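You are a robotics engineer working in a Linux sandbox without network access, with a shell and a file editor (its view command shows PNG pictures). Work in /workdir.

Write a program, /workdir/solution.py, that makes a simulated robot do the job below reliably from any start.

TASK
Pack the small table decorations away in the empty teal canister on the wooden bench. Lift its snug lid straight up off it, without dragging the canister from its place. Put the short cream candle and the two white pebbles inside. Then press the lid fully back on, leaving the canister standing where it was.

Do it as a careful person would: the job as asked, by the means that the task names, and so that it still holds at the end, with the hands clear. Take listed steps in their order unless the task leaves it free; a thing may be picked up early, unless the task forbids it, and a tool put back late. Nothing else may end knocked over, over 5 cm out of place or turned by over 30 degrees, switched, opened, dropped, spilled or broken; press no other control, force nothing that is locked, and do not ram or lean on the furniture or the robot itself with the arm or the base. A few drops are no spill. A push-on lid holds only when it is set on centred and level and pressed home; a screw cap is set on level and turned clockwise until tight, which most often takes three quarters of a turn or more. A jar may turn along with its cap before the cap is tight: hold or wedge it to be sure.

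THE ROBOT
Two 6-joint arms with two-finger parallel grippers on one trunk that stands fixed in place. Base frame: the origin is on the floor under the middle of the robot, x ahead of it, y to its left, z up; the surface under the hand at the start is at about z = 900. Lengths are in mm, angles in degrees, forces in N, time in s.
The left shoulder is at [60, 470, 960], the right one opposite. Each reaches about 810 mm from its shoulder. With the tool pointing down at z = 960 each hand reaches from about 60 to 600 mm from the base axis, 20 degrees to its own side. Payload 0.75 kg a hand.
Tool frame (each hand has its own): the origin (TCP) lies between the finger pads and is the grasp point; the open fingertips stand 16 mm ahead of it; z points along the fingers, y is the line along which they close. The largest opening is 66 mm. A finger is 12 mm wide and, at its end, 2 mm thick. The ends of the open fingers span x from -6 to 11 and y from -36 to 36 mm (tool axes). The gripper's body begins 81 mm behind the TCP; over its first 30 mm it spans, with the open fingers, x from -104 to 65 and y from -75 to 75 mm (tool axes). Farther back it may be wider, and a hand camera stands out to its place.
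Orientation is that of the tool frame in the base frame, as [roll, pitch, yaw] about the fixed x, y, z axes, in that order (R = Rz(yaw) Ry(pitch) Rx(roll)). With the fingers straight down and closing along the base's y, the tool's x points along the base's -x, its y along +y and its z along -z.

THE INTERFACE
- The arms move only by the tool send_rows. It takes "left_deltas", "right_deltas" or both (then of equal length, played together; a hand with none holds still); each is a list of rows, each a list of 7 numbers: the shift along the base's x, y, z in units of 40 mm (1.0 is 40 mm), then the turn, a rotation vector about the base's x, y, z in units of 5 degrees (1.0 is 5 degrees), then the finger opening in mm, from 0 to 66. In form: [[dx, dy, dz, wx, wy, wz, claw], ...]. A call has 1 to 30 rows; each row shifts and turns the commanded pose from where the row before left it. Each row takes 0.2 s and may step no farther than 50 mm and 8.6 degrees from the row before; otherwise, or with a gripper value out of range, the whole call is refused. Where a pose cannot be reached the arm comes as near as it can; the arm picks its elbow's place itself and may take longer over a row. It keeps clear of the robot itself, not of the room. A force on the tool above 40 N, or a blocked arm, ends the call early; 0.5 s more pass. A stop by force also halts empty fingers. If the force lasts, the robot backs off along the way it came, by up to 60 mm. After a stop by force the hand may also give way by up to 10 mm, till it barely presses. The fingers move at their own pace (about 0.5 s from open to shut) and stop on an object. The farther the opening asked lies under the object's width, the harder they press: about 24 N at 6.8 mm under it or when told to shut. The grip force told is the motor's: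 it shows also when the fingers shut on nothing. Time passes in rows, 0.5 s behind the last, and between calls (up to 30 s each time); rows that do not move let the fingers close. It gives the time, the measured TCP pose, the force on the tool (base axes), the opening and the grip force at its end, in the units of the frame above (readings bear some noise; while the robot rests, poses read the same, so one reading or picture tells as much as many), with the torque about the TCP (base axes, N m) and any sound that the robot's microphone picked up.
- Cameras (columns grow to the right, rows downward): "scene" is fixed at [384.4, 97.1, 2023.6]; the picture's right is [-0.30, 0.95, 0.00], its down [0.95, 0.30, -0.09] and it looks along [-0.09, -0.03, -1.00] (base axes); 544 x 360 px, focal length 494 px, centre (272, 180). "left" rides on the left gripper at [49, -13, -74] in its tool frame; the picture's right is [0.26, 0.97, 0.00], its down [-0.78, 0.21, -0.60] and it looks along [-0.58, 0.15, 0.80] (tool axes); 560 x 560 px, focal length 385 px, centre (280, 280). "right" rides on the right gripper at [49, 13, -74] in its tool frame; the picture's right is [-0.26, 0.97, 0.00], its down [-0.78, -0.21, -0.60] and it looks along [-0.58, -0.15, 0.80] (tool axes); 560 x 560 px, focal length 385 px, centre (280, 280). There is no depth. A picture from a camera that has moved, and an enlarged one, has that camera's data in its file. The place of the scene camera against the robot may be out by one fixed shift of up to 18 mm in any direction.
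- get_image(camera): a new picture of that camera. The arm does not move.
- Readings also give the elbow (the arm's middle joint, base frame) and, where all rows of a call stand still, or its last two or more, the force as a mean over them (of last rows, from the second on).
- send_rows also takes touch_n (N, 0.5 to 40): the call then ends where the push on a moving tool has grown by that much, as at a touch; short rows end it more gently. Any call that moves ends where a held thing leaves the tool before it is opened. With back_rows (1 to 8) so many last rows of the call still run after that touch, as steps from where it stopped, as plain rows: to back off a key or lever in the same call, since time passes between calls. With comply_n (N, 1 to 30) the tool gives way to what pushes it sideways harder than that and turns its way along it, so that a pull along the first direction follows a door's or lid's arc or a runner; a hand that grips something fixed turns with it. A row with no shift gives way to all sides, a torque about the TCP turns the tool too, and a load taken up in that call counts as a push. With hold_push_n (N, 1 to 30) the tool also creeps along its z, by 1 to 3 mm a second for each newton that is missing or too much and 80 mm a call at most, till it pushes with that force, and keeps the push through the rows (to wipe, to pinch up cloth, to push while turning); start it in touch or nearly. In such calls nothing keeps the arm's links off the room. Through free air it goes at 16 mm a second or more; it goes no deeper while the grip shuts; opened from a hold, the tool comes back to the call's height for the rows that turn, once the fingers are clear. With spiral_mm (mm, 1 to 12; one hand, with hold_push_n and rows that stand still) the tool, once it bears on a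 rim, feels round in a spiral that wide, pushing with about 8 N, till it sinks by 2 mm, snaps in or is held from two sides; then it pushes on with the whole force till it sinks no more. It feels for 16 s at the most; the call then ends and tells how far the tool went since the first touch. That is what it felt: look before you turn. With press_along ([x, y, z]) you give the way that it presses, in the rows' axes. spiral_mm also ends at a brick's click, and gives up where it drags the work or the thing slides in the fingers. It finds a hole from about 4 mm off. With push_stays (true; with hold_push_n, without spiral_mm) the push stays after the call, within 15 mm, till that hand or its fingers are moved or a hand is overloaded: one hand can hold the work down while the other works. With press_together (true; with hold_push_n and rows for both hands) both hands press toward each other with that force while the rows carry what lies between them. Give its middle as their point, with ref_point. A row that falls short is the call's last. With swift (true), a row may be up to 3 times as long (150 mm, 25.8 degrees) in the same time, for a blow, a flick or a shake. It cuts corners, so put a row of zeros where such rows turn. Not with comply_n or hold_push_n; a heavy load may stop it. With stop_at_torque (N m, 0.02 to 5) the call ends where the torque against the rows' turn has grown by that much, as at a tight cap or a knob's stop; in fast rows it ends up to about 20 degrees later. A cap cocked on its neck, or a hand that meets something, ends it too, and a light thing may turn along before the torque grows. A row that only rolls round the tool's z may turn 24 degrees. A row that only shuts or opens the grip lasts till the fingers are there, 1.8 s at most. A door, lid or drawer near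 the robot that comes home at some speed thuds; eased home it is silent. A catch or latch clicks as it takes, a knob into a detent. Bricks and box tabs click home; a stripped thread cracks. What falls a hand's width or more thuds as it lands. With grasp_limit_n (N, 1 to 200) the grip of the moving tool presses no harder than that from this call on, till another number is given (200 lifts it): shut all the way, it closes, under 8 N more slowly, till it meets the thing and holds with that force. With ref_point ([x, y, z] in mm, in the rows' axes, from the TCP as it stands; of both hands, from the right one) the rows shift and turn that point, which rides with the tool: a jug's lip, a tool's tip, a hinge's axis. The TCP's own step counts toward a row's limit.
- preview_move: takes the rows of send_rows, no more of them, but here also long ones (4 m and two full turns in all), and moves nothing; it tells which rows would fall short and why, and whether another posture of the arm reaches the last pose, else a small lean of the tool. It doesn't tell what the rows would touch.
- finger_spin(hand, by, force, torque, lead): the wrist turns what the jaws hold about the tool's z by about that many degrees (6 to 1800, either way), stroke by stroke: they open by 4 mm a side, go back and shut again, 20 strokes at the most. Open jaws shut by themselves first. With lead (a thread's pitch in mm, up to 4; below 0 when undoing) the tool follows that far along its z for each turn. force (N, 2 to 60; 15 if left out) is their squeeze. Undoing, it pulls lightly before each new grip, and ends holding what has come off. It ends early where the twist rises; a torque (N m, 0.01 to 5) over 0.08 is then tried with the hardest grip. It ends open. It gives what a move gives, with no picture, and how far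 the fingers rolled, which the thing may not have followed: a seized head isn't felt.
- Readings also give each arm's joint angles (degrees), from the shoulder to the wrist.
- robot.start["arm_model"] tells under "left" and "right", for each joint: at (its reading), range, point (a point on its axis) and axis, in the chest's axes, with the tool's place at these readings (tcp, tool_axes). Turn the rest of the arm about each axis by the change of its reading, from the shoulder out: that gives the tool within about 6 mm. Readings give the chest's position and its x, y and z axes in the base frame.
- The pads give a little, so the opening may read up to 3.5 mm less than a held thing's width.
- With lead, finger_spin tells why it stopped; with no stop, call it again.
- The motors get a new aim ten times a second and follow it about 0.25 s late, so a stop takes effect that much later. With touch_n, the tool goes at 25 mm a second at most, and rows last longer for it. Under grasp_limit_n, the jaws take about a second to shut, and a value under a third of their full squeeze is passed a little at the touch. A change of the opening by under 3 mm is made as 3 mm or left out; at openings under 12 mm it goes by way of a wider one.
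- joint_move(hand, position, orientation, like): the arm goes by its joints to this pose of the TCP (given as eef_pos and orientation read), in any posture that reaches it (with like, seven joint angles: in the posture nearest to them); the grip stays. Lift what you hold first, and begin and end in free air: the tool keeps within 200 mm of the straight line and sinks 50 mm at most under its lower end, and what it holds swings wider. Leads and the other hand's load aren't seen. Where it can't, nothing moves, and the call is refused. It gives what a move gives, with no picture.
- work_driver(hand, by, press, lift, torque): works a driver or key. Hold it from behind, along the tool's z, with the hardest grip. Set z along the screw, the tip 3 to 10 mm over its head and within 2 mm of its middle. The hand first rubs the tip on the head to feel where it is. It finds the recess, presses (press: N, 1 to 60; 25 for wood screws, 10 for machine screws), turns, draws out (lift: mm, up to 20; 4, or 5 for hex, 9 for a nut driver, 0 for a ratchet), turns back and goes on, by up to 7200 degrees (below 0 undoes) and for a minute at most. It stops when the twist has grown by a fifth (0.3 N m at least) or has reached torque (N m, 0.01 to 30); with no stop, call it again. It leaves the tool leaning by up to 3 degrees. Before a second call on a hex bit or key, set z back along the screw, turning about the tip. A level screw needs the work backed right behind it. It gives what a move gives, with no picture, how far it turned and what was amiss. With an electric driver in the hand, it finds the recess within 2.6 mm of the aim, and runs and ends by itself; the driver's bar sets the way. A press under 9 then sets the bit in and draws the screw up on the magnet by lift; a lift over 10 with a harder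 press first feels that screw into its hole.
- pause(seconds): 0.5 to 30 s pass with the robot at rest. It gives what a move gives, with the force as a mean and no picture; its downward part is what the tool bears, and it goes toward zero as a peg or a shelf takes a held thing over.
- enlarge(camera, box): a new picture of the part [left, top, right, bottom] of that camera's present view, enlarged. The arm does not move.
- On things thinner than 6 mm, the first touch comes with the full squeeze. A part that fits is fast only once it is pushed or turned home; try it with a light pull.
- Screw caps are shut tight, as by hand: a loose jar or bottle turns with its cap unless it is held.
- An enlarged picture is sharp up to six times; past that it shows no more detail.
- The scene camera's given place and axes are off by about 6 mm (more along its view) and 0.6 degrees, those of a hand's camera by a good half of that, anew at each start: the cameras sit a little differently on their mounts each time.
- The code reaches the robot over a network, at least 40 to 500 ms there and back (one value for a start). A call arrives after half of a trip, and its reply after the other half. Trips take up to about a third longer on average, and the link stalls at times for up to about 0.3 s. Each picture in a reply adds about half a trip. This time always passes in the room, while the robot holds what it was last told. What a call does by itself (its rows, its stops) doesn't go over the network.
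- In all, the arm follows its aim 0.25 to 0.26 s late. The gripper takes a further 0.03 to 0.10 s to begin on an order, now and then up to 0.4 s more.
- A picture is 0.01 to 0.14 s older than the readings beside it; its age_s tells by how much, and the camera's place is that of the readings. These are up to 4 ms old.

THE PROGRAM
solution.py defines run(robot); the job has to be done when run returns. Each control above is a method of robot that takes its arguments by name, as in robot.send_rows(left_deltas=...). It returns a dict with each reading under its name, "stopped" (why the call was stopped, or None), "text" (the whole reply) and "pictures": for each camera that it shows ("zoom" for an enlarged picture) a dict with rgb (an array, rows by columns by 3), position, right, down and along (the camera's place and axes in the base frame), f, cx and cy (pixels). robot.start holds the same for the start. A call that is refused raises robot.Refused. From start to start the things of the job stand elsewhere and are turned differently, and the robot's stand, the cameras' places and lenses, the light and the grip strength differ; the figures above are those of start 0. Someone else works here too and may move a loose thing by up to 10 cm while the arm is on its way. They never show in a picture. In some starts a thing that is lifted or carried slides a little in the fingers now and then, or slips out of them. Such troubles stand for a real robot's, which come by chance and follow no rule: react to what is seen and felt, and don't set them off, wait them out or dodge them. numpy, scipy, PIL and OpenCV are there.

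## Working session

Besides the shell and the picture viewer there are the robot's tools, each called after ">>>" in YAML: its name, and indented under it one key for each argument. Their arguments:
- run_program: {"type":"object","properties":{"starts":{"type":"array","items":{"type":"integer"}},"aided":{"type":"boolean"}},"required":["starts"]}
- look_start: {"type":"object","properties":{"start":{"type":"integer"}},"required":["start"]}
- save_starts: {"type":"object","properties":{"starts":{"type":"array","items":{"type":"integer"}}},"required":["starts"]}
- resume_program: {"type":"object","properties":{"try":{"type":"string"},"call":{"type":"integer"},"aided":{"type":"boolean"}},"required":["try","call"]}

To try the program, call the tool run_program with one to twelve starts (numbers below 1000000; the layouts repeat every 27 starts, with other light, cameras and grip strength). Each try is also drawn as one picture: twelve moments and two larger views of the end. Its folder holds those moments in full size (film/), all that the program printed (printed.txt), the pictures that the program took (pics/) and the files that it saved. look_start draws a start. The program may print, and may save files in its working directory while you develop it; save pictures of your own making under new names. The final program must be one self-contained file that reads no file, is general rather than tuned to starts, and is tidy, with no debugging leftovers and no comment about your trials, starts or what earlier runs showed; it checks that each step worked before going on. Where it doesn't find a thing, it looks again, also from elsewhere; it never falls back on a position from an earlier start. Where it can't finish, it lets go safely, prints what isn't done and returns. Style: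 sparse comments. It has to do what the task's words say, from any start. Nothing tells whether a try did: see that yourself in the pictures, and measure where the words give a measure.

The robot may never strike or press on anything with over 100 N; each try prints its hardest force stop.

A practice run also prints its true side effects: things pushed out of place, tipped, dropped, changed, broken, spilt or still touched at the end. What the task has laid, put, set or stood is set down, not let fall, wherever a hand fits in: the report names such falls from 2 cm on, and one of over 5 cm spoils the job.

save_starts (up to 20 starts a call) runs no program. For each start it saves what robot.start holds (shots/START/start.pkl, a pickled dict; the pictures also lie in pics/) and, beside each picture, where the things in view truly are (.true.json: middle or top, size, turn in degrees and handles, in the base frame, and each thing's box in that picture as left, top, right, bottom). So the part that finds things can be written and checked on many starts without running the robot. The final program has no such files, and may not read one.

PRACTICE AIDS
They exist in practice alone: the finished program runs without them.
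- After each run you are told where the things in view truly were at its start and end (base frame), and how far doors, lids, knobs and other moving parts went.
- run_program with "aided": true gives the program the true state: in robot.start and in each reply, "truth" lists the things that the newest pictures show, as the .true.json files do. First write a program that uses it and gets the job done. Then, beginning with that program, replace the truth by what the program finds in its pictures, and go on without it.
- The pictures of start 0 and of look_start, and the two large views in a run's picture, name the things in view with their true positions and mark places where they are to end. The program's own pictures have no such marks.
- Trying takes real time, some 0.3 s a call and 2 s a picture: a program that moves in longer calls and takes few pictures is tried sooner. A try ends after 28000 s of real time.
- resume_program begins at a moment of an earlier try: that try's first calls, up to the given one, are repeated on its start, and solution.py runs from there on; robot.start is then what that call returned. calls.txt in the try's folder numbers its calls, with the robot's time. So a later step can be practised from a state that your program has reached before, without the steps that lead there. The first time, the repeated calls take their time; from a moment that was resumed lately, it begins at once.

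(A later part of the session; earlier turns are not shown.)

```bash
cd /workdir && wc -l src/*.py dev/dbg.py && cat dev/mk.sh dev/ed.py dev/rep.sh && cat src/0_head.py src/1_view.py src/2_shapes.py
```

```text
   57 src/0_head.py
  128 src/1_view.py
  171 src/2_shapes.py
  313 src/3_arm.py
   51 src/4_scene.py
  164 src/5_plan.py
  325 src/6_job.py
   89 dev/dbg.py
 1298 total
#!/bin/sh
cd /workdir; if [ "$1" = final ]; then cat src/*.py > solution.py; else cat src/*.py dev/dbg.py > solution.py; fi; python3 -c "import ast;ast.parse(open('solution.py').read())"; wc -l solution.py
def sub(path, old, new):
    path = '/workdir/' + path
    s = open(path).read()
    assert s.count(old) == 1, (path, old, s.count(old))
    open(path, 'w').write(s.replace(old, new))
V,S,A,C,P,J,D='src/1_view.py','src/2_shapes.py','src/3_arm.py','src/4_scene.py','src/5_plan.py','src/6_job.py','dev/dbg.py'
#!/bin/sh
# brief report of runs
for d in "$@"; do echo "== $d"; grep -E "Trying|Stopped|Not done|END|>>|NOREG|way_in|pick|place" $d/printed.txt | grep -v "^ *!!" | awk '/way_in/{w=$0;next} {if(w)print w;w="";print}' | cut -c1-130; done
"""Pack the candle and the two pebbles into the teal canister and press its lid back on.

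The scene camera gives a map of the bench's grain. Each hand picture is matched to that map, which tells
where the hand truly is. All places below are in the map's frame, in mm and degrees.
"""
from dataclasses import dataclass, field, replace
from itertools import product

import cv2
import numpy as np
from scipy.ndimage import gaussian_filter1d, median_filter
from scipy.optimize import least_squares
from scipy.spatial.transform import Rotation

BENCH_Z = 900.0
UP = np.array([0.0, 0.0, 1.0])


class Setback(Exception):
    """A step did not go as meant."""


def norm(v):
    return float(np.linalg.norm(v))


def about(axis, degrees):
    return Rotation.from_euler(axis, degrees, degrees=True).as_matrix()


def turn(vector):
    return Rotation.from_rotvec(vector, degrees=True).as_matrix()


def rotvec(matrix):
    return Rotation.from_matrix(matrix).as_rotvec(degrees=True)


def heading(degrees):
    return np.array([np.cos(np.radians(degrees)), np.sin(np.radians(degrees)), 0.0])


def bearing(v):
    return np.degrees(np.arctan2(v[..., 1], v[..., 0]))


def slant(v):
    """Angle of unit vectors to the vertical, up or down."""
    return np.degrees(np.arccos(np.minimum(abs(v[..., 2]), 1)))


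def at_height(p, z):
    return np.array([p[0], p[1], z], float)


def apart(a, b):
    return np.hypot(a[..., 0] - b[..., 0], a[..., 1] - b[..., 1])

class View:
    """A picture and its camera's pose; pixel (0, 0) is the middle of the first pixel."""

    def __init__(self, picture, position=None, axes=None):
        self.picture = picture
        self.rgb = np.ascontiguousarray(picture["rgb"])
        self.f = picture["f"]
        self.middle = np.array([picture["cx"], picture["cy"]]) - 0.5
        self.position = np.array(picture["position"] if position is None else position, float)
        self.axes = np.array([picture[k] for k in ("right", "down", "along")]).T if axes is None else axes
        self.clear = np.ones(self.rgb.shape[:2], np.uint8)

    def moved(self, position, axes=None):
        return View(self.picture, position, self.axes if axes is None else axes)

    def project(self, points):
        d = (np.asarray(points, float) - self.position) @ self.axes
        return self.middle + self.f * d[..., :2] / np.maximum(d[..., 2:], 1e-3)

    def sees(self, points, margin=0):
        uv = self.project(points)
        return np.all((uv >= margin) & (uv <= np.array(self.rgb.shape[1::-1]) - 1 - margin), axis=-1)

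    def rays(self, uv):
        xy = (np.asarray(uv, float) - self.middle) / self.f
        return np.concatenate([xy, np.ones_like(xy[..., :1])], -1) @ self.axes.T

    def on_level(self, uv, z):
        d = self.rays(uv)
        return self.position + d * (z - self.position[2]) / np.minimum(d[..., 2:], -1e-3)

    def hide(self, points):
        """Marks the part of the picture that a convex solid covers."""
        uv = np.clip(self.project(points), -3000, 3000).astype(np.int32)
        cv2.fillConvexPoly(self.clear, cv2.convexHull(uv), 0)


def sample(image, uv):
    uv = np.clip(uv, -9, 2000).astype(np.float32)
    return cv2.remap(image, uv[..., 0], uv[..., 1], cv2.INTER_LINEAR)


def disc(radius):
    return cv2.getStructuringElement(cv2.MORPH_ELLIPSE, (2 * radius + 1, 2 * radius + 1))


def opened(mask, radius):
    return cv2.morphologyEx(mask.astype(np.uint8), cv2.MORPH_OPEN, disc(radius))


def closed(mask, radius):
    return cv2.morphologyEx(mask.astype(np.uint8), cv2.MORPH_CLOSE, disc(radius))


def is_wood(rgb):
    r, g, b = np.moveaxis(rgb.astype(np.float32), -1, 0)
    return (r > g) & (g > 0.97 * b) & (r > 85) & (g > 0.6 * r)


class Bench:
    """The bench's grain from above, a pixel to the millimetre."""

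    CORNER, SHAPE = np.array([200, -640]), (500, 1240)

    def __init__(self, views):
        x, y = np.indices(self.SHAPE) + self.CORNER[:, None, None]
        self.points = np.stack([x, y, np.full(self.SHAPE, BENCH_Z)], -1)
        self.grain = np.zeros(self.SHAPE, np.float32)
        for view in views:
            inside = view.sees(self.points, 6)
            self.grain[inside] = self.grain_of(self.plan(view))[0][inside]

    def plan(self, view):
        pixels_per_mm = view.f / max(view.position[2] - BENCH_Z, 50)
        rgb = cv2.GaussianBlur(view.rgb, (0, 0), 0.3 * pixels_per_mm) if pixels_per_mm > 1.5 else view.rgb
        return sample(rgb, view.project(self.points))

    @staticmethod
    def grain_of(rgb):
        wood = cv2.erode(closed(is_wood(cv2.GaussianBlur(rgb, (0, 0), 1)), 2), disc(2)).astype(np.float32)
        level = np.log(rgb[..., :2].sum(-1, dtype=np.float32) + 10) * wood
        fine, coarse = (cv2.GaussianBlur(level, (0, 0), s) / (cv2.GaussianBlur(wood, (0, 0), s) + 1e-4) for s in (1, 4))
        return np.clip(fine - coarse, -0.08, 0.08) * wood, wood

    def matches(self, view, reach, half=15):
        """Pairs of places: where the view puts a patch of grain, and where the map has it."""
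        grain, wood = self.grain_of(self.plan(view))
        usable = cv2.blur(wood, (2 * half + 1, 2 * half + 1)) > 0.88
        usable &= np.linalg.norm(self.points - view.position, axis=-1) < 3 * (view.position[2] - BENCH_Z)
        usable[:half] = usable[-half:] = usable[:, :half] = usable[:, -half:] = False
        stride = int(np.clip(np.sqrt(usable.sum() / 450), 5, 16))
        pairs = []
        for i, j in np.argwhere(usable[::stride, ::stride]) * stride:
            a, b = max(i - half - reach, 0), max(j - half - reach, 0)
            score = cv2.matchTemplate(self.grain[a:i + half + reach + 1, b:j + half + reach + 1],
                                      grain[i - half:i + half + 1, j - half:j + half + 1], cv2.TM_CCOEFF_NORMED)
            k, m = np.unravel_index(score.argmax(), score.shape)
            if score[k, m] < 0.45 or not (0 < k < score.shape[0] - 1 and 0 < m < score.shape[1] - 1):
                continue
            before, after = score[[k - 1, k], [m, m - 1]], score[[k + 1, k], [m, m + 1]]
            sharpness = 2 * score[k, m] - before - after
            if sharpness.min() > 0.02:
                pairs.append([(i, j), (a + k + half, b + m + half) + (after - before) / (2 * sharpness)])
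        return np.array(pairs, float).reshape(-1, 2, 2) + self.CORNER

    def locate(self, view, pivot, reach):
        """Corrects a hand camera's pose. Gives it with the information matrix of a shift and turn about pivot."""
        for search, slack in ((reach, 2.5), (7, 1.2), (3, 0.8)):
            pairs = self.matches(view, search)
            if len(pairs) < 20:
                return None
            good = cv2.findHomography(pairs[:, 0].copy(), pairs[:, 1].copy(), cv2.RANSAC, slack, maxIters=4000)[1]
            pairs = pairs[:0] if good is None else pairs[good.ravel() > 0]
            if len(pairs) < 20 or np.linalg.eigvalsh(np.cov(pairs[:, 1].T))[0] < 12 ** 2:
                return None
            uv = view.project(np.c_[pairs[:, 0], np.full(len(pairs), BENCH_Z)])

            def nudged(x):
                return view.moved(pivot + x[:3] + turn(x[3:]) @ (view.position - pivot), turn(x[3:]) @ view.axes)

            fit = least_squares(lambda x: np.r_[(nudged(x).on_level(uv, BENCH_Z)[:, :2] - pairs[:, 1]).ravel(), x / 50],
                                np.zeros(6), loss="soft_l1", f_scale=0.5)
            view, pivot = nudged(fit.x), pivot + fit.x[:3]
        if np.sqrt(np.mean(fit.fun ** 2)) > 0.6 or len(pairs) < 0.5 * len(good):
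            return None
        return view, fit.jac.T @ fit.jac * 60 / len(pairs)



def revolved(profile, sides):
    return np.array([r * heading(a) + h * UP for r, h in profile for a in np.arange(sides) * 360 / sides])


def cool(rgb):
    return rgb @ [-1.0, 0.5, 0.5]


def warm(rgb):
    return -cool(rgb)


def pale(rgb):
    return rgb @ [-1.3, 1.0, 1.0] - 3 * np.maximum(rgb @ [-1.0, 1.0, 0.0], 0)


CAN_HEIGHT, LID_SEAT, KNOB_HEIGHT = 135.0, 121.0, 39.0
CAN = revolved([(53.2, 0), (53.6, CAN_HEIGHT)], 48)

# Each kind as convex solids, with the tone that is higher on the solid than round it.
SHAPES = {
    "canister": [(CAN, cool)],
    "lid": [(revolved([(56, 0), (56, 15.5), (54, 18.5), (35, 23), (7, 26)], 48), cool),
            (revolved([(6, 33), (11, 37.5), (11, 40.5), (7.5, 44)], 24), warm)],
    "candle": [(revolved([(22, -30), (22, 29), (20.5, 30)], 32), pale)],
    "pebble": [(revolved([heading(a)[:2] for a in range(-80, 81, 20)], 20) * [19, 13.5, 10.5], pale)],
}


@dataclass(eq=False)
class Thing:
    """A thing's pose. p is the middle of a decoration, the canister's foot or the lid's lower edge."""

    kind: str
    p: np.ndarray
    axes: np.ndarray = field(default_factory=lambda: np.eye(3))
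    size: np.ndarray = field(default_factory=lambda: np.ones(3))
    on_canister: bool = False
    match: float = 0.0

    def shapes(self):
        return [(CAN - UP * LID_SEAT, cool)] * self.on_canister + SHAPES[self.kind]

    def solids(self):
        return [self.p + (points * self.size) @ self.axes.T for points, _ in self.shapes()]

    def points(self):
        return np.vstack(self.solids())

    def lying(self):
        return slant(self.axes[:, 2]) > 55

    def grip_point(self):
        """The place that the fingertips pass by GRIP_DEPTH."""
        height = KNOB_HEIGHT if self.kind == "lid" else 22 if self.kind == "candle" and not self.lying() else 0
        return self.p + UP * height

    def become(self, other):
        vars(self).update(vars(other))


def silhouette(view, points):
    """Corners of a convex solid's outline, the lengths of its sides and their outward normals."""
    uv = view.project(points)
    corners = uv[cv2.convexHull(uv.astype(np.float32), returnPoints=False)[:, 0]]
    sides = np.roll(corners, -1, 0) - corners
    lengths = np.linalg.norm(sides, axis=1) + 1e-9
    return corners, lengths, sides[:, ::-1] * [1, -1] / lengths[:, None]


def beyond(view, points, uv):
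    corners, _, outward = silhouette(view, points)
    return (uv @ outward.T - (corners * outward).sum(1)).max(1)


def outlines(view, thing):
    """For each solid: pixels along its outline, save where another of its tone hides it, their normals, its tone."""
    solids, tones = thing.solids(), [tone for _, tone in thing.shapes()]
    for solid, tone in zip(solids, tones):
        corners, lengths, outward = silhouette(view, solid)
        way = np.linspace(0, lengths.sum(), 30 if tone is warm else 100, endpoint=False)
        side = np.searchsorted(np.cumsum(lengths), way)
        uv = corners[side] + (way - (np.cumsum(lengths) - lengths)[side])[:, None] * outward[side, ::-1] * [-1, 1]
        shown = np.all([beyond(view, other, uv) > -0.01 for other, its in zip(solids, tones) if its is tone], axis=0)
        yield uv, outward[side], tone, shown


def edges_near(view, uv, outward, tone, shown, reach):
    """The strongest fall in tone within reach (pixels) of each visible point of an outline, and its height."""
    blur = max(1.0, reach / 8)
    offsets = np.arange(-reach - 3 * blur, reach + 3 * blur, 0.5)
    lines = uv[:, None] + offsets[:, None] * outward[:, None]
    clear = cv2.erode(sample(view.clear, lines), np.ones((1, int(12 * blur) | 1)))
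    fall = -gaussian_filter1d(tone(sample(view.rgb, lines)), 2 * blur, order=1) * 5 * blur * clear
    best = (fall * np.maximum(1 - 0.5 * (offsets / reach) ** 2, 0)).argmax(1)
    near = abs(np.arange(len(offsets)) - best[:, None]) <= 3 * blur
    height = (fall * near).max(1)
    peak = (np.maximum(fall - 0.6 * height[:, None], 0) + 1e-9) * near
    shown = shown & (clear[:, len(offsets) // 2] > 0)
    return (uv + (peak @ offsets / peak.sum(1))[:, None] * outward)[shown], height[shown]


def fit(view, thing, reach, rise=0.0, tilt=0.0):
    """The thing, moved so that its outline lies on the picture's edges; match is the share of it that does.

    reach and rise (mm) and tilt (degrees) tell how far its place, height and axis may be off.
    """
    pebble = thing.kind == "pebble"
    play = np.array([reach, reach, rise, tilt, tilt, 90 * (pebble or thing.lying()), 0.04 * pebble, 0.07 * pebble])
    free = play > 0

    def moved(x):
        change = np.zeros(8)
        change[free] = 2.5 * np.tanh(x / 2.5) * play[free]
        return replace(thing, p=thing.p + change[:3], axes=turn(change[3:6]) @ thing.axes, size=1 + np.r_[change[6:], 0])

    def misses(x):
        return np.concatenate([beyond(view, solid, uv) for solid, (uv, _) in zip(moved(x).solids(), edges)])

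    def residuals(x):
        miss = misses(x) * 6 / span
        return np.r_[np.sign(miss) * np.sqrt(np.log1p(miss ** 2)) * np.minimum(falls / usual, 1), 0.7 * x]

    scale = view.f / norm(thing.solids()[-1].mean(0) - view.position)
    slack = max(0.9, 1.1 * scale)
    x = np.zeros(free.sum())
    for span in np.geomspace(max(reach * scale, 3 * slack), 2.5 * slack, 4):
        edges = [edges_near(view, *outline, span) for outline in outlines(view, moved(x))]
        falls = np.concatenate([fall for _, fall in edges])
        if np.sum(falls > 15) < 15:
            return replace(thing, match=0.0)
        usual = max(np.percentile(falls, 70), 15)
        x = least_squares(residuals, x, max_nfev=15).x
    on_edge = (abs(misses(x)) < slack) & (falls > max(15, 0.2 * usual))
    match = on_edge.sum() / max(len(falls), 30 if thing.kind == "canister" else 50)
    knob = on_edge[len(falls) - len(edges[-1][1]):]
    if thing.kind == "lid" and len(knob) > 15:
        match = min(match, 0.3 + knob.mean())
    return replace(moved(x), match=match)


def blobs(view, tone, height, smallest, largest):
    """Places over the bench where something of that tone and of a radius between these stands out."""
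    x, y = np.mgrid[220:700:3, -600:600:3]
    points = np.stack([x, y, np.full(x.shape, BENCH_Z + height)], -1)
    uv = view.project(points)
    level = np.where(sample(view.clear, uv), tone(sample(view.rgb, uv)), -80).astype(np.float32)
    level = cv2.morphologyEx(level, cv2.MORPH_CLOSE, disc(smallest // 6))
    small, large = (cv2.morphologyEx(level, cv2.MORPH_OPEN, disc(r // 3)) for r in (smallest, largest))
    blob = cv2.GaussianBlur(small - large, (0, 0), smallest / 3)
    peaks = (blob == cv2.dilate(blob, disc(2 * smallest // 3))) & (blob > 15)
    return points[peaks][np.argsort(-blob[peaks])[:6]]


def spot(view, kind, rise=0.0):
    """Things of a kind that may be in a picture, the likeliest first."""
    if kind == "canister":
        guesses = [Thing(kind, at_height(p, BENCH_Z)) for p in blobs(view, cool, 100, 33, 90)]
    elif kind == "lid":
        guesses = [Thing(kind, at_height(p, BENCH_Z + base), on_canister=base > 0)
                   for base, height in ((LID_SEAT, 100), (0, 12)) for p in blobs(view, cool, height, 33, 90)]
    elif kind == "candle":
        poses = [(30, np.eye(3))] + [(22, about("ZY", [yaw, 90])) for yaw in (0, 60, 120)]
        guesses = [Thing(kind, p, axes) for height, axes in poses for p in blobs(view, pale, height, 15, 36)]
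    else:
        guesses = [Thing(kind, p) for p in blobs(view, pale, 10.5, 8, 36)]
    reach = 30 if kind in ("canister", "lid") else 14
    found = sorted((fit(view, guess, reach, rise) for guess in guesses), key=lambda thing: -thing.match)
    return [a for k, a in enumerate(found) if a.match > 0.45 and all(apart(a.p, b.p) > 20 for b in found[:k])]
```

```bash
cd /workdir && cat src/3_arm.py src/4_scene.py src/5_plan.py
```

```text
SHOULDER = {"left": np.array([60.0, 470.0, 960.0]), "right": np.array([60.0, -470.0, 960.0])}
PARKED = np.array([240.0, 0.0, 200.0])
UPPER_ARM, FOREARM, HAND, ELBOW_BEND = 305.85, 300.0, 199.7, 11.23
WRIST_TO_TOOL = np.array([[0.0, 0, 1], [0, 1, 0], [-1, 0, 0]])
STRETCH = 585.0
# For each joint: the tool's travel for one degree, and the servo's stiffness in N mm a degree.
LEVER = np.radians([500.0, 500, 350, 200, 200, 60])
STIFFNESS = np.array([2600.0, 2600, 2600, 1300, 1300, 1300])
OPEN = 66.0
FINGERTIP = np.array([2.65, 0.0, 17.3])
GRIP_DEPTH = 6.7


def forward(side, q):
    axes = about("z", q[0])
    p = SHOULDER[side] + axes @ about("y", q[1] + ELBOW_BEND)[:, 2] * UPPER_ARM
    axes = axes @ about("y", q[1] + q[2] - 90)
    p = p + axes[:, 0] * FOREARM
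    axes = axes @ about("XYX", q[3:])
    return p + axes[:, 0] * HAND, axes @ WRIST_TO_TOOL


def inverse(side, p, axes):
    wrist = p - axes[:, 2] * HAND - SHOULDER[side]
    d = np.clip(norm(wrist), 50, UPPER_ARM + FOREARM - 3)
    rise = np.degrees(np.arctan2(wrist[2], np.hypot(*wrist[:2])))
    upper = rise + np.degrees(np.arccos((UPPER_ARM ** 2 + d * d - FOREARM ** 2) / (2 * UPPER_ARM * d)))
    fore = rise - np.degrees(np.arccos((FOREARM ** 2 + d * d - UPPER_ARM ** 2) / (2 * FOREARM * d)))
    rest = Rotation.from_matrix(about("ZY", [bearing(wrist), -fore]).T @ axes @ WRIST_TO_TOOL.T)
    shoulder = 90 - upper - ELBOW_BEND
    return np.r_[bearing(wrist), shoulder, 90 - fore - shoulder, rest.as_euler("XYX", degrees=True)]


def lead(side, q, way):
    """How far each joint's aim must lie ahead, against friction and sag, to move it one way (1, -1) or hold it (0)."""
    out = apart(forward(side, q)[0], SHOULDER[side]) / 100
    return np.array([0, -0.32 * out, -0.5, 0, 0, 0]) + way * np.array([0.14, 0.25 + 0.175 * out, 0.45, 0.08, 0.24, 0.12])


def jacobian(side, q):
    """The tool's shift and turn for one degree of each joint."""
    p, axes = forward(side, q)
    nudged = [forward(side, q + d) for d in 0.01 * np.eye(6)]
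    return 100 * np.array([np.r_[a - p, rotvec(b @ axes.T)] for a, b in nudged]).T


def tool_axes(toward, lean=0.0):
    """Fingers down, then leaned so that they point toward that bearing; they close across it."""
    return about("ZY", np.stack(np.broadcast_arrays(toward, -lean), -1)) @ np.diag([-1.0, 1, -1])


def tool_bearing(axes):
    return bearing(np.cross(axes[:, 1], UP))


def finger_points(width):
    """Points on the edges of each finger, in the tool's frame."""
    return np.array([[(FINGERTIP[0] * (1 - s / 64) + x * (4.7 + 0.35 * s), y * (width / 2 + thick), FINGERTIP[2] - s)
                      for s in range(0, 65, 4) for x in (-1, 1) for thick in (0, min(2.5 + 0.47 * s, 28))]
                     for y in (-1, 1)])


def box_points(*spans):
    return np.array(list(product(*(np.linspace(a, b, (b - a) // 26 + 2) for a, b in spans))))


# The fingers' rail, the two camera housings and the motor of the right hand, in its frame; the left mirrors it.
HAND_BODY = np.vstack([box_points((-20, 20), (-75, 75), (-105, -70)), box_points((40, 65), (-4, 30), (-97, -72)),
                       box_points((-104, -55), (-21, 21), (-140, -95)), box_points((-35, 35), (-35, 35), (-235, -105))])
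UNDER_WRIST = box_points((-130, 0), (-25, 25), (-50, -50))


def fingertip_corners(rgb, side):
    """Pixels of the four inner corners of the open fingertips."""
    value = cv2.GaussianBlur(rgb.max(-1).astype(np.float32), (0, 0), 0.7)
    dark = opened(cv2.resize(value[:, ::-1] if side == "left" else value, None, fx=3, fy=3) < 105, 4)
    corners = []
    for (left, top, right, bottom), ways in (((80, 180, 230, 330), ((0.2, -1), (1, -0.15))),
                                             ((345, 120, 490, 265), ((-0.65, -0.75), (-1, 0.25)))):
        found = cv2.findContours(dark[3 * top:3 * bottom, 3 * left:3 * right], cv2.RETR_EXTERNAL, cv2.CHAIN_APPROX_NONE)[0]
        if not found:
            return None
        points = (max(found, key=cv2.contourArea)[:, 0] + 0.5) / 3 - 0.5 + (left, top)
        corners += [points[points @ way > (points @ way).max() - 0.3].mean(0) for way in ways]
    return np.array(corners) * [-1, 1] + [rgb.shape[1] - 1, 0] if side == "left" else np.array(corners)


class Calibration:
    """How an arm's true pose differs from its readings, as learnt from its pictures."""

    def __init__(self, side):
        self.side, self.sightings = side, 0
        self.information, self.evidence, self.error = np.eye(23), np.zeros(23), np.zeros(23)
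        self.shoulder = SHOULDER[side]

    def modes(self, p, axes):
        """Shifts and turns of the tool from joint offsets, sag, the map's own error and the tool's mounting."""
        joints = jacobian(self.side, inverse(self.side, p, axes))
        eye, zero, arm = np.eye(3), np.zeros((3, 3)), p - [400, 0, BENCH_Z]
        return np.hstack([2 * joints, joints[:, 1:5] * joints[2, 1:5] / 5, np.vstack([15 * eye, zero]),
                          0.7 * np.vstack([np.radians(np.cross(eye, arm).T), eye]), np.r_[0.01 * arm, 0, 0, 0][:, None],
                          np.vstack([4 * axes, zero]), np.vstack([zero, 2 * axes])])

    def true_pose(self, p, axes):
        off = self.modes(p, axes) @ self.error
        return p + off[:3], turn(off[3:]) @ axes

    def as_read(self, p, axes):
        read = p, axes
        for _ in range(3):
            off = self.modes(*read) @ self.error
            read = p - off[:3], turn(-off[3:]) @ axes
        return read

    def add(self, read, true, information):
        off = np.r_[true[0] - read[0], rotvec(true[1] @ read[1].T)]
        weight = np.linalg.inv(np.linalg.inv(information) + np.diag([0.4, 0.4, 0.4, 0.1, 0.1, 0.1]) ** 2)
        modes = self.modes(*read)
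        self.information += modes.T @ weight @ modes
        self.evidence += modes.T @ weight @ off
        self.error = np.linalg.solve(self.information, self.evidence)
        self.sightings += 1
        inward = -55 * np.sign(SHOULDER[self.side][1])
        p, axes = SHOULDER[self.side] + 580 * heading(inward), tool_axes(inward, 15)
        true_p, true_axes = self.true_pose(p, axes)
        self.shoulder = SHOULDER[self.side] + true_p - p - (true_axes - axes)[:, 2] * HAND


class Arm:
    """One arm with its camera. p and axes are the tool's true pose; load is what the fingers hold."""

    def __init__(self, robot, side):
        self.robot, self.side, self.bench = robot, side, None
        self.inward = 1 if side == "right" else -1
        self.calibration = Calibration(side)
        self.grip, self.way, self.bias = OPEN, np.zeros(6), np.zeros(6)
        self.load = self.hold = self.plumb = None
        self.heard = ""
        self.read(robot.start)
        self.command = forward(side, self.aim(self.q))
        view = View(robot.start["pictures"][side])
        self.camera_axes = self.axes.T @ view.axes
        self.camera_place, self.camera_places = self.axes.T @ (view.position - self.p), []

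    def read(self, reply):
        self.reading = np.array(reply[self.side + "_eef_pos"], float), about("xyz", reply[self.side + "_orientation"])
        self.q = inverse(self.side, *self.reading)
        self.width = reply[self.side + "_grip_width"]
        self.listen(reply)
        self.update()

    def listen(self, reply):
        self.heard += "".join(line for line in reply["text"].splitlines() if line.startswith("heard"))

    def update(self):
        self.p, self.axes = self.calibration.true_pose(*self.reading)
        if self.load:
            self.load.become(self.carried(self.p, self.axes))

    def carried(self, p, axes):
        return replace(self.hold, p=p + axes @ self.hold.p, axes=axes @ self.hold.axes)

    def note_hold(self, thing):
        self.hold = replace(thing, p=self.axes.T @ (thing.p - self.p), axes=self.axes.T @ thing.axes)
        self.update()

    def levelled(self, toward):
        """Axes of the tool, facing that bearing, with which the load is as level as it stood."""
        axes = Rotation.align_vectors(UP, self.load.axes @ self.plumb)[0].as_matrix() @ self.axes
        return about("z", toward - tool_bearing(axes)) @ axes

    def standing(self, site, axes):
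        """Where the tool is when, with these axes, its load stands on the bench at site."""
        lowest = (axes[..., 2, :] @ self.hold.points().T).min(-1, keepdims=True)
        return (site - axes @ self.hold.p) * [1, 1, 0] + UP * (BENCH_Z - lowest)

    def posed(self, view):
        view = view.moved(self.p + self.axes @ self.camera_place, self.axes @ self.camera_axes)
        for finger in finger_points(self.width - 2):
            view.hide(self.p + finger @ self.axes.T)
        return view

    def look(self):
        """Takes a picture and learns from it where the camera sits and where the hand is."""
        reply = self.robot.get_image(camera=self.side)
        self.listen(reply)
        view = View(reply["pictures"][self.side])
        self.measure_camera(view)
        sightings = self.calibration.sightings
        found = self.bench.locate(self.posed(view), self.p, 25 if sightings > 1 else 75)
        if found:
            axes = found[0].axes @ self.camera_axes.T
            p = found[0].position - axes @ self.camera_place
            if sightings < 4 or norm(p - self.p) < 15:
                self.calibration.add(self.reading, (p, axes), found[1])
                self.update()
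        return self.posed(view)

    def measure_camera(self, view):
        """Finds the camera's place on the hand from the open fingertips."""
        seen = fingertip_corners(view.rgb, self.side) if self.width > OPEN - 1 else None
        if seen is None:
            return
        half = self.inward * self.width / 2
        corners = [(x, y, 16.0) for y in (-half, half) for x in (7.4, -2.1)]
        best = least_squares(lambda x: (view.moved(x, self.camera_axes).project(corners) - seen).ravel(), self.camera_place)
        if abs(best.fun).max() < 3.5:
            self.camera_places.append(best.x)
            self.camera_place = np.median(self.camera_places, axis=0)

    def facing(self, p):
        return bearing(p - self.calibration.shoulder)

    def reaches(self, p, axes, slack=0.0):
        return np.linalg.norm(p - axes[..., 2] * HAND - self.calibration.shoulder, axis=-1) <= STRETCH + slack

    def backed(self, p, axes, distance=0.0):
        """The pose that looks at p from so far back, leaned as much as the arm needs to get there."""
        leaned = turn(np.arange(0, 60, 0.5)[:, None] * heading(self.facing(p) - 90)) @ axes
        places = p + leaned @ [0.3, 0, -0.95] * distance
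        first = self.reaches(places, leaned).argmax()
        return places[first], leaned[first]

    def body(self, p, axes, width):
        """Points on the hand, its load and the wrist, for one pose or for many."""
        own = np.vstack([HAND_BODY * [1, self.inward, 1], *finger_points(width)] + ([self.hold.points()] if self.load else []))
        wrist = (p - axes[..., 2] * HAND)[..., None, :]
        under = wrist + UNDER_WRIST @ about("z", self.facing(wrist.reshape(-1, 3).mean(0))).T
        return np.concatenate([p[..., None, :] + own @ axes.swapaxes(-1, -2), under], -2)

    def line(self, start, end, step=18.0):
        """Poses from one to the other; the wrist turns the way that keeps it off its stop."""
        shift, spin = end[0] - start[0], rotvec(end[1] @ start[1].T)
        rolls = [inverse(self.side, start[0] + shift * k, turn(spin * k) @ start[1])[5] for k in (0, 0.5, 1)]
        if abs(np.diff(rolls)).max() > 180:
            spin *= 1 - 360 / norm(spin)
        count = int(np.ceil(max(norm(shift) / step, norm(spin) / 5, 1)))
        return [(start[0] + shift * k, turn(spin * k) @ start[1]) for k in np.arange(1, count + 1) / count]

    def aim(self, q):
        return q + lead(self.side, q, self.way) + self.bias

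    def drive(self, aims, rest=0):
        """Sends the rows that take the command through these joint aims."""
        rows = []
        for p, axes in (forward(self.side, aim) for aim in aims):
            shift, spin = p - self.command[0], rotvec(axes @ self.command[1].T)
            count = int(max(norm(shift) / 45, norm(spin) / 8.3)) + 1
            rows += [np.r_[shift / 40 / count, spin / 5 / count, self.grip].tolist()] * count
            self.command = p, axes
        rows += [[0.0] * 6 + [self.grip]] * rest
        for k in range(0, len(rows), 30):
            reply = self.robot.send_rows(**{self.side + "_deltas": rows[k:k + 30]})
            self.read(reply)
            if reply["stopped"]:
                self.command, self.bias = self.reading, np.zeros(6)
                break
        if self.load and self.width < 8:
            kind, self.load = self.load.kind, None
            raise Setback(f"the {kind} slipped out of the fingers")
        if reply["stopped"]:
            raise Setback(f"the {self.side} arm was stopped: {reply['stopped']}")

    def follow(self, path):
        """Runs through true poses, and learns from how far each joint falls short."""
        q, aims = self.q, []
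        for pose in path:
            goal = inverse(self.side, *self.calibration.as_read(*pose))
            way = np.sign(goal - q)
            moving = abs(goal - q) * LEVER > np.where(way == self.way, 0.2, 0.7)
            q, self.way = np.where(moving, goal, q), np.where(moving, way, self.way)
            aims.append(self.aim(q))
        self.drive(aims)
        self.bias = np.clip(self.bias + 0.6 * (q - self.q), -2.5, 2.5)

    def move(self, p, axes, step=18.0):
        self.follow(self.line((self.p, self.axes), (p, axes), step))

    def lower(self, p, axes, step=5.0):
        """Goes down to p bit by bit; tells whether it got there without meeting something."""
        bias, rise = self.bias, jacobian(self.side, self.q)[2]
        for pose in self.line((self.p, self.axes), (p, axes), step) + [(p, axes)] * 3:
            self.follow([pose])
            if self.p[2] < p[2] + 1:
                return True
            if self.p[2] > pose[0][2] + 1.5 and rise @ (bias - self.bias) > 9:
                break
        self.bias = bias
        self.relax()
        return self.p[2] < p[2] + 4

    def pushes(self):
        """Pushes straight down, harder at each step; yields the force."""
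        q, levers = self.q, -np.degrees(jacobian(self.side, self.q)[2])
        self.way = np.where(abs(levers) > 40, np.sign(levers), 0)
        for force in np.arange(2.0, 30, 2):
            self.drive([self.aim(q) + force * levers / STIFFNESS])
            yield force

    def relax(self):
        """Takes back any push against something."""
        self.way = np.zeros(6)
        self.drive([self.aim(self.q)])

    def set_grip(self, width):
        self.grip = float(np.clip(width, 0, OPEN))
        self.drive([], rest=3)

    def release(self, width):
        self.load = None
        self.set_grip(width)


class Overhead:
    """The scene camera."""

    def __init__(self, robot):
        self.robot, self.shift = robot, np.zeros(3)
        self.whole = View(robot.start["pictures"]["scene"])

    def placed(self, picture):
        return View(picture, picture["position"] + self.shift)

    def look(self):
        self.whole = self.placed(self.robot.get_image(camera="scene")["pictures"]["scene"])
        return self.whole

    def enlarged(self, middle, times):
        size = np.array(self.whole.rgb.shape[1::-1])
        box = np.round(size / times)
        corner = np.clip(np.round(middle - box / 2), 0, size - box)
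        reply = self.robot.enlarge(camera="scene", box=[int(v) for v in np.r_[corner, corner + box]])
        return self.placed(reply["pictures"]["zoom"])

    def close_up(self, thing):
        uv = self.whole.project(thing.points())
        times = self.whole.rgb.shape[0] / (np.ptp(uv, axis=0).max() + 30)
        return self.enlarged((uv.min(0) + uv.max(0)) / 2, np.clip(times, 1, 6))

    def set_height(self):
        """Corrects the camera's height by how large the lid looks on the shut canister."""
        for lid in spot(self.look(), "lid", rise=6)[:1]:
            lid = fit(self.close_up(lid), lid, 8, rise=25)
            off = BENCH_Z + LID_SEAT - lid.p[2]
            if lid.match > 0.5 and abs(off) < 45:
                self.shift[2] = off
                self.whole = self.placed(self.whole.picture)

    def tiles(self, times=2.7):
        """Enlarged pictures that show all of the bench that the hands work on."""
        points = np.array(list(product(range(270, 640, 20), range(-480, 460, 20), [BENCH_Z])))
        uv = self.whole.project(points[self.whole.sees(points)])
        size = np.array(self.whole.rgb.shape[1::-1])
        box = size / times
        middles = np.array(list(product(*np.linspace(box / 2, size - box / 2, 21).T)))
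        shown = np.all(abs(np.clip(uv, 6, size - 7) - middles[:, None]) < box / 2 - 4, axis=-1)
        views = []
        while shown.sum(1).max() > 0.01 * len(uv):
            best = shown.sum(1).argmax()
            views.append(self.enlarged(middles[best], times))
            shown &= ~shown[best]
        return views


CLUTTER_HEIGHT, CANISTER_BERTH = 45.0, 6.0


@dataclass
class Choice:
    cost: float
    p: np.ndarray
    axes: np.ndarray


def cheapest(costs, places, axes, surcharge, batch=16):
    """The pose of least cost; the surcharge on poses is worked out only as long as they can still win."""
    best, order = Choice(np.inf, places[0], axes[0]), np.argsort(costs)
    for some in np.split(order, range(batch, len(order), batch)):
        if costs[some[0]] >= best.cost:
            break
        for cost, k in zip(costs[some] + surcharge(places[some], axes[some]), some):
            if cost < best.cost:
                best = Choice(cost, places[k], axes[k])
    return best


def grid(*values):
    return np.array(list(product(*values)), float).T


def shortfall(gap, wanted):
    return np.maximum(wanted - gap, 0) ** 2


def gap_to(points, thing, hollow=False):
    """The least distance from each set of points to an upright cylinder round the thing, or to its wall."""
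    own = thing.points()
    side = apart(points, thing.p) - apart(own, thing.p).max()
    if hollow:
        side = abs(side + 1) - 1
    over = points[..., 2] - own[:, 2].max()
    return np.where((side > 0) & (over > 0), np.hypot(side, over), np.maximum(side, over)).min(-1)


def clear_strip(view, things):
    """The x of the bench's front edge and of the clutter at its back, either side of the things."""
    view = view.moved(view.position)
    for thing in things:
        view.hide(thing.points())
    x, y = np.mgrid[200:700:2, -300:300:4]
    uv = view.project(np.stack([x, y, np.full(x.shape, BENCH_Z)], -1))
    seen = cv2.erode(sample(view.clear, uv), disc(2)) > 0
    red, green, _ = np.moveaxis(np.log(cv2.medianBlur(sample(view.rgb, uv), 5) + 5.0), -1, 0)
    middle = np.median([thing.p[0] for thing in things])
    light, hue = (level - np.median(level[seen & (abs(x - middle) < 30)]) for level in (red, green - red))
    wood = seen & (light > -0.22) & (hue > -0.08) & (hue < 0.1)
    rows = x[median_filter(wood.sum(1) / (seen.sum(1) + 5), 15) < 0.6, 0]
    return rows[rows < middle].max(initial=200), rows[rows > middle].min(initial=700) - 20


class Planner:
    """Chooses grasps, places and ways that keep the hands clear of the things and of the clutter."""

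    def __init__(self, view, things, arms):
        self.overhead, self.things, self.arms = view, things, arms
        self.front, self.back = clear_strip(view, things)

    def gap(self, points, ignored=None):
        """The least distance from each set of points to the things that no hand holds."""
        skipped = [ignored] + [arm.load for arm in self.arms]
        return np.min([gap_to(points, thing) - CANISTER_BERTH * (thing.kind == "canister")
                       for thing in self.things if thing not in skipped], axis=0)

    def clutter_gap(self, points):
        return np.maximum(self.back - points[..., 0], points[..., 2] - BENCH_Z - CLUTTER_HEIGHT).min(-1)

    def crowding(self, arm, p, axes, width, ignored=None):
        """The cost of what is near the hand in these poses and on its way to them."""
        points = arm.body(p, axes, width)
        points = np.concatenate([points - back * axes[:, None, :, 2] for back in (0, 25, 50)], 1)
        gap = self.gap(points, ignored)
        return np.where(gap < 3, np.inf, shortfall(gap, 16) / 15 + np.maximum(5 - self.clutter_gap(points), 0) / 5)

    def grasp(self, arm, thing, lean, least=-15.0, like=None):
        """The best way to take a thing, with the hand leaning by about lean and turned much as in like."""
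        swings, leans = grid(range(-90, 91, 10), np.arange(least, 47.5, 5))
        axes = tool_axes(arm.facing(thing.p) + swings, leans)
        p = thing.grip_point() - axes @ (FINGERTIP - UP * GRIP_DEPTH)
        spans = np.ptp(thing.solids()[-1] @ axes[..., 1].T, axis=0)
        costs = (leans - lean) ** 2 / 100 + (swings / 70) ** 2 + (spans - spans.min()) / 2.5
        alike = False if like is None else np.linalg.norm(rotvec(axes @ like.T), axis=1) < 4
        costs -= 0.7 * alike
        costs[~arm.reaches(p + UP * (28 if thing.kind == "lid" else 5), axes, 3 * alike) | (spans > OPEN - 10)] = np.inf
        return cheapest(costs, p, axes, lambda p, axes: self.crowding(arm, p, axes, min(spans.min() + 26, OPEN), thing))

    def vantage(self, arm, p, axes, distance):
        """A pose that looks at p from so far back, raised till the hand is well clear."""
        for rise in range(0, 150, 10):
            pose = arm.backed(p + UP * rise, axes, distance)
            if self.gap(arm.body(*pose, max(arm.width, arm.grip))) > 12:
                break
        return pose

    def place(self, arm, near, worth):
        """Where and how to set the load down, within sight from above. worth gives the cost of leaving it so."""
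        x, y, swings = grid(range(-200, 201, 20), range(-200, 201, 20), range(-60, 61, 20))
        sites = at_height(near, BENCH_Z) + np.c_[x, y, 0 * x]
        level = arm.carried(np.zeros(3), arm.levelled(0))
        radius = apart(level.points(), level.p).max()
        axes = turn((arm.facing(sites) + swings)[:, None] * UP) @ arm.levelled(0)
        p = arm.standing(sites, axes)
        room = np.minimum(sites[:, 0] - self.front, self.back - sites[:, 0]) - radius
        canister = next(thing for thing in self.things if thing.kind == "canister")
        hidden = ~self.overhead.sees(sites, 35)
        hidden |= beyond(self.overhead, canister.points(), self.overhead.project(sites)) < radius / 2
        costs = (swings / 70) ** 2 + shortfall(room, 60) / 600 + np.hypot(x, y) / 200 + 8 * hidden
        costs[(room < 12) | (self.gap(sites[:, None]) < radius + 22) | ~arm.reaches(p + UP * 10, axes)] = np.inf

        def surcharge(p, axes):
            crowding = self.crowding(arm, p, axes, min(arm.width + 18, OPEN))
            return [cost + worth(arm.carried(*pose)) if cost < np.inf else cost for cost, *pose in zip(crowding, p, axes)]

        return cheapest(costs, p, axes, surcharge)

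    def way_in(self, arm, canister, candle):
        """The deepest pose in which the fingers can let go: the candle to one side, a pebble away from it."""
        facing = arm.facing(canister.p)
        swings, leans, depths, shifts = grid(range(-90, 91, 15), range(0, 37, 4), range(24, 66, 2), range(-3, 16, 3))
        axes = tool_axes(facing + swings, leans)
        mouth = canister.p + UP * CAN_HEIGHT + np.cross(axes[..., 1], UP) * shifts[:, None]
        p = mouth + axes[..., 2] * (depths - FINGERTIP[2])[:, None]
        middles = p + axes @ arm.hold.p
        costs = (middles[:, 2] - BENCH_Z) / 8 + (swings / 90) ** 2
        if arm.load.kind == "candle":
            costs += slant(axes @ arm.hold.axes @ arm.plumb) ** 2 / 25 - abs((middles - canister.p) @ heading(facing + 90)) / 5
        elif candle:
            costs += shortfall(apart(middles, candle.p), 44) / 80
        costs[~arm.reaches(p, axes)] = np.inf

        def touching(p, axes):
            return np.where(gap_to(arm.body(p, axes, arm.width + 7), canister, hollow=True) > 2, 0, np.inf)

        return cheapest(costs, p, axes, touching, 200)

    def route(self, arm, p, axes):
        """The lowest way to a pose that keeps clear."""
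        def gaps(poses):
            points = arm.body(*map(np.array, zip(*poses)), max(arm.width, arm.grip))
            return np.minimum(self.gap(points), self.clutter_gap(points))

        start, end = (arm.p, arm.axes), arm.backed(p, axes)
        at_ends, ways = gaps([start, end]), []
        for lift in (None, 0, 25, 50, 75, 100, 130, 160):
            over = [] if lift is None else [(at_height(q, max(arm.p[2], p[2]) + lift), a) for q, a in (start, end)]
            stops = [start, *over, end]
            path = [arm.backed(*pose) for a, b in zip(stops, stops[1:]) for pose in arm.line(a, b)]
            from_ends = np.array([[norm(q - start[0]), norm(q - end[0])] for q, _ in path])
            gap = gaps(path)
            lack = (np.minimum((at_ends + 0.5 * from_ends).min(1) - 2, 28) - gap).max()
            if lack <= 0:
                return path
            if gap.min() > min(at_ends.min() - 3, 8):
                ways.append((lack + len(path) / 10, path))
        if not ways:
            raise Setback("there is no clear way for the hand")
        return min(ways, key=lambda way: way[0])[1]
```

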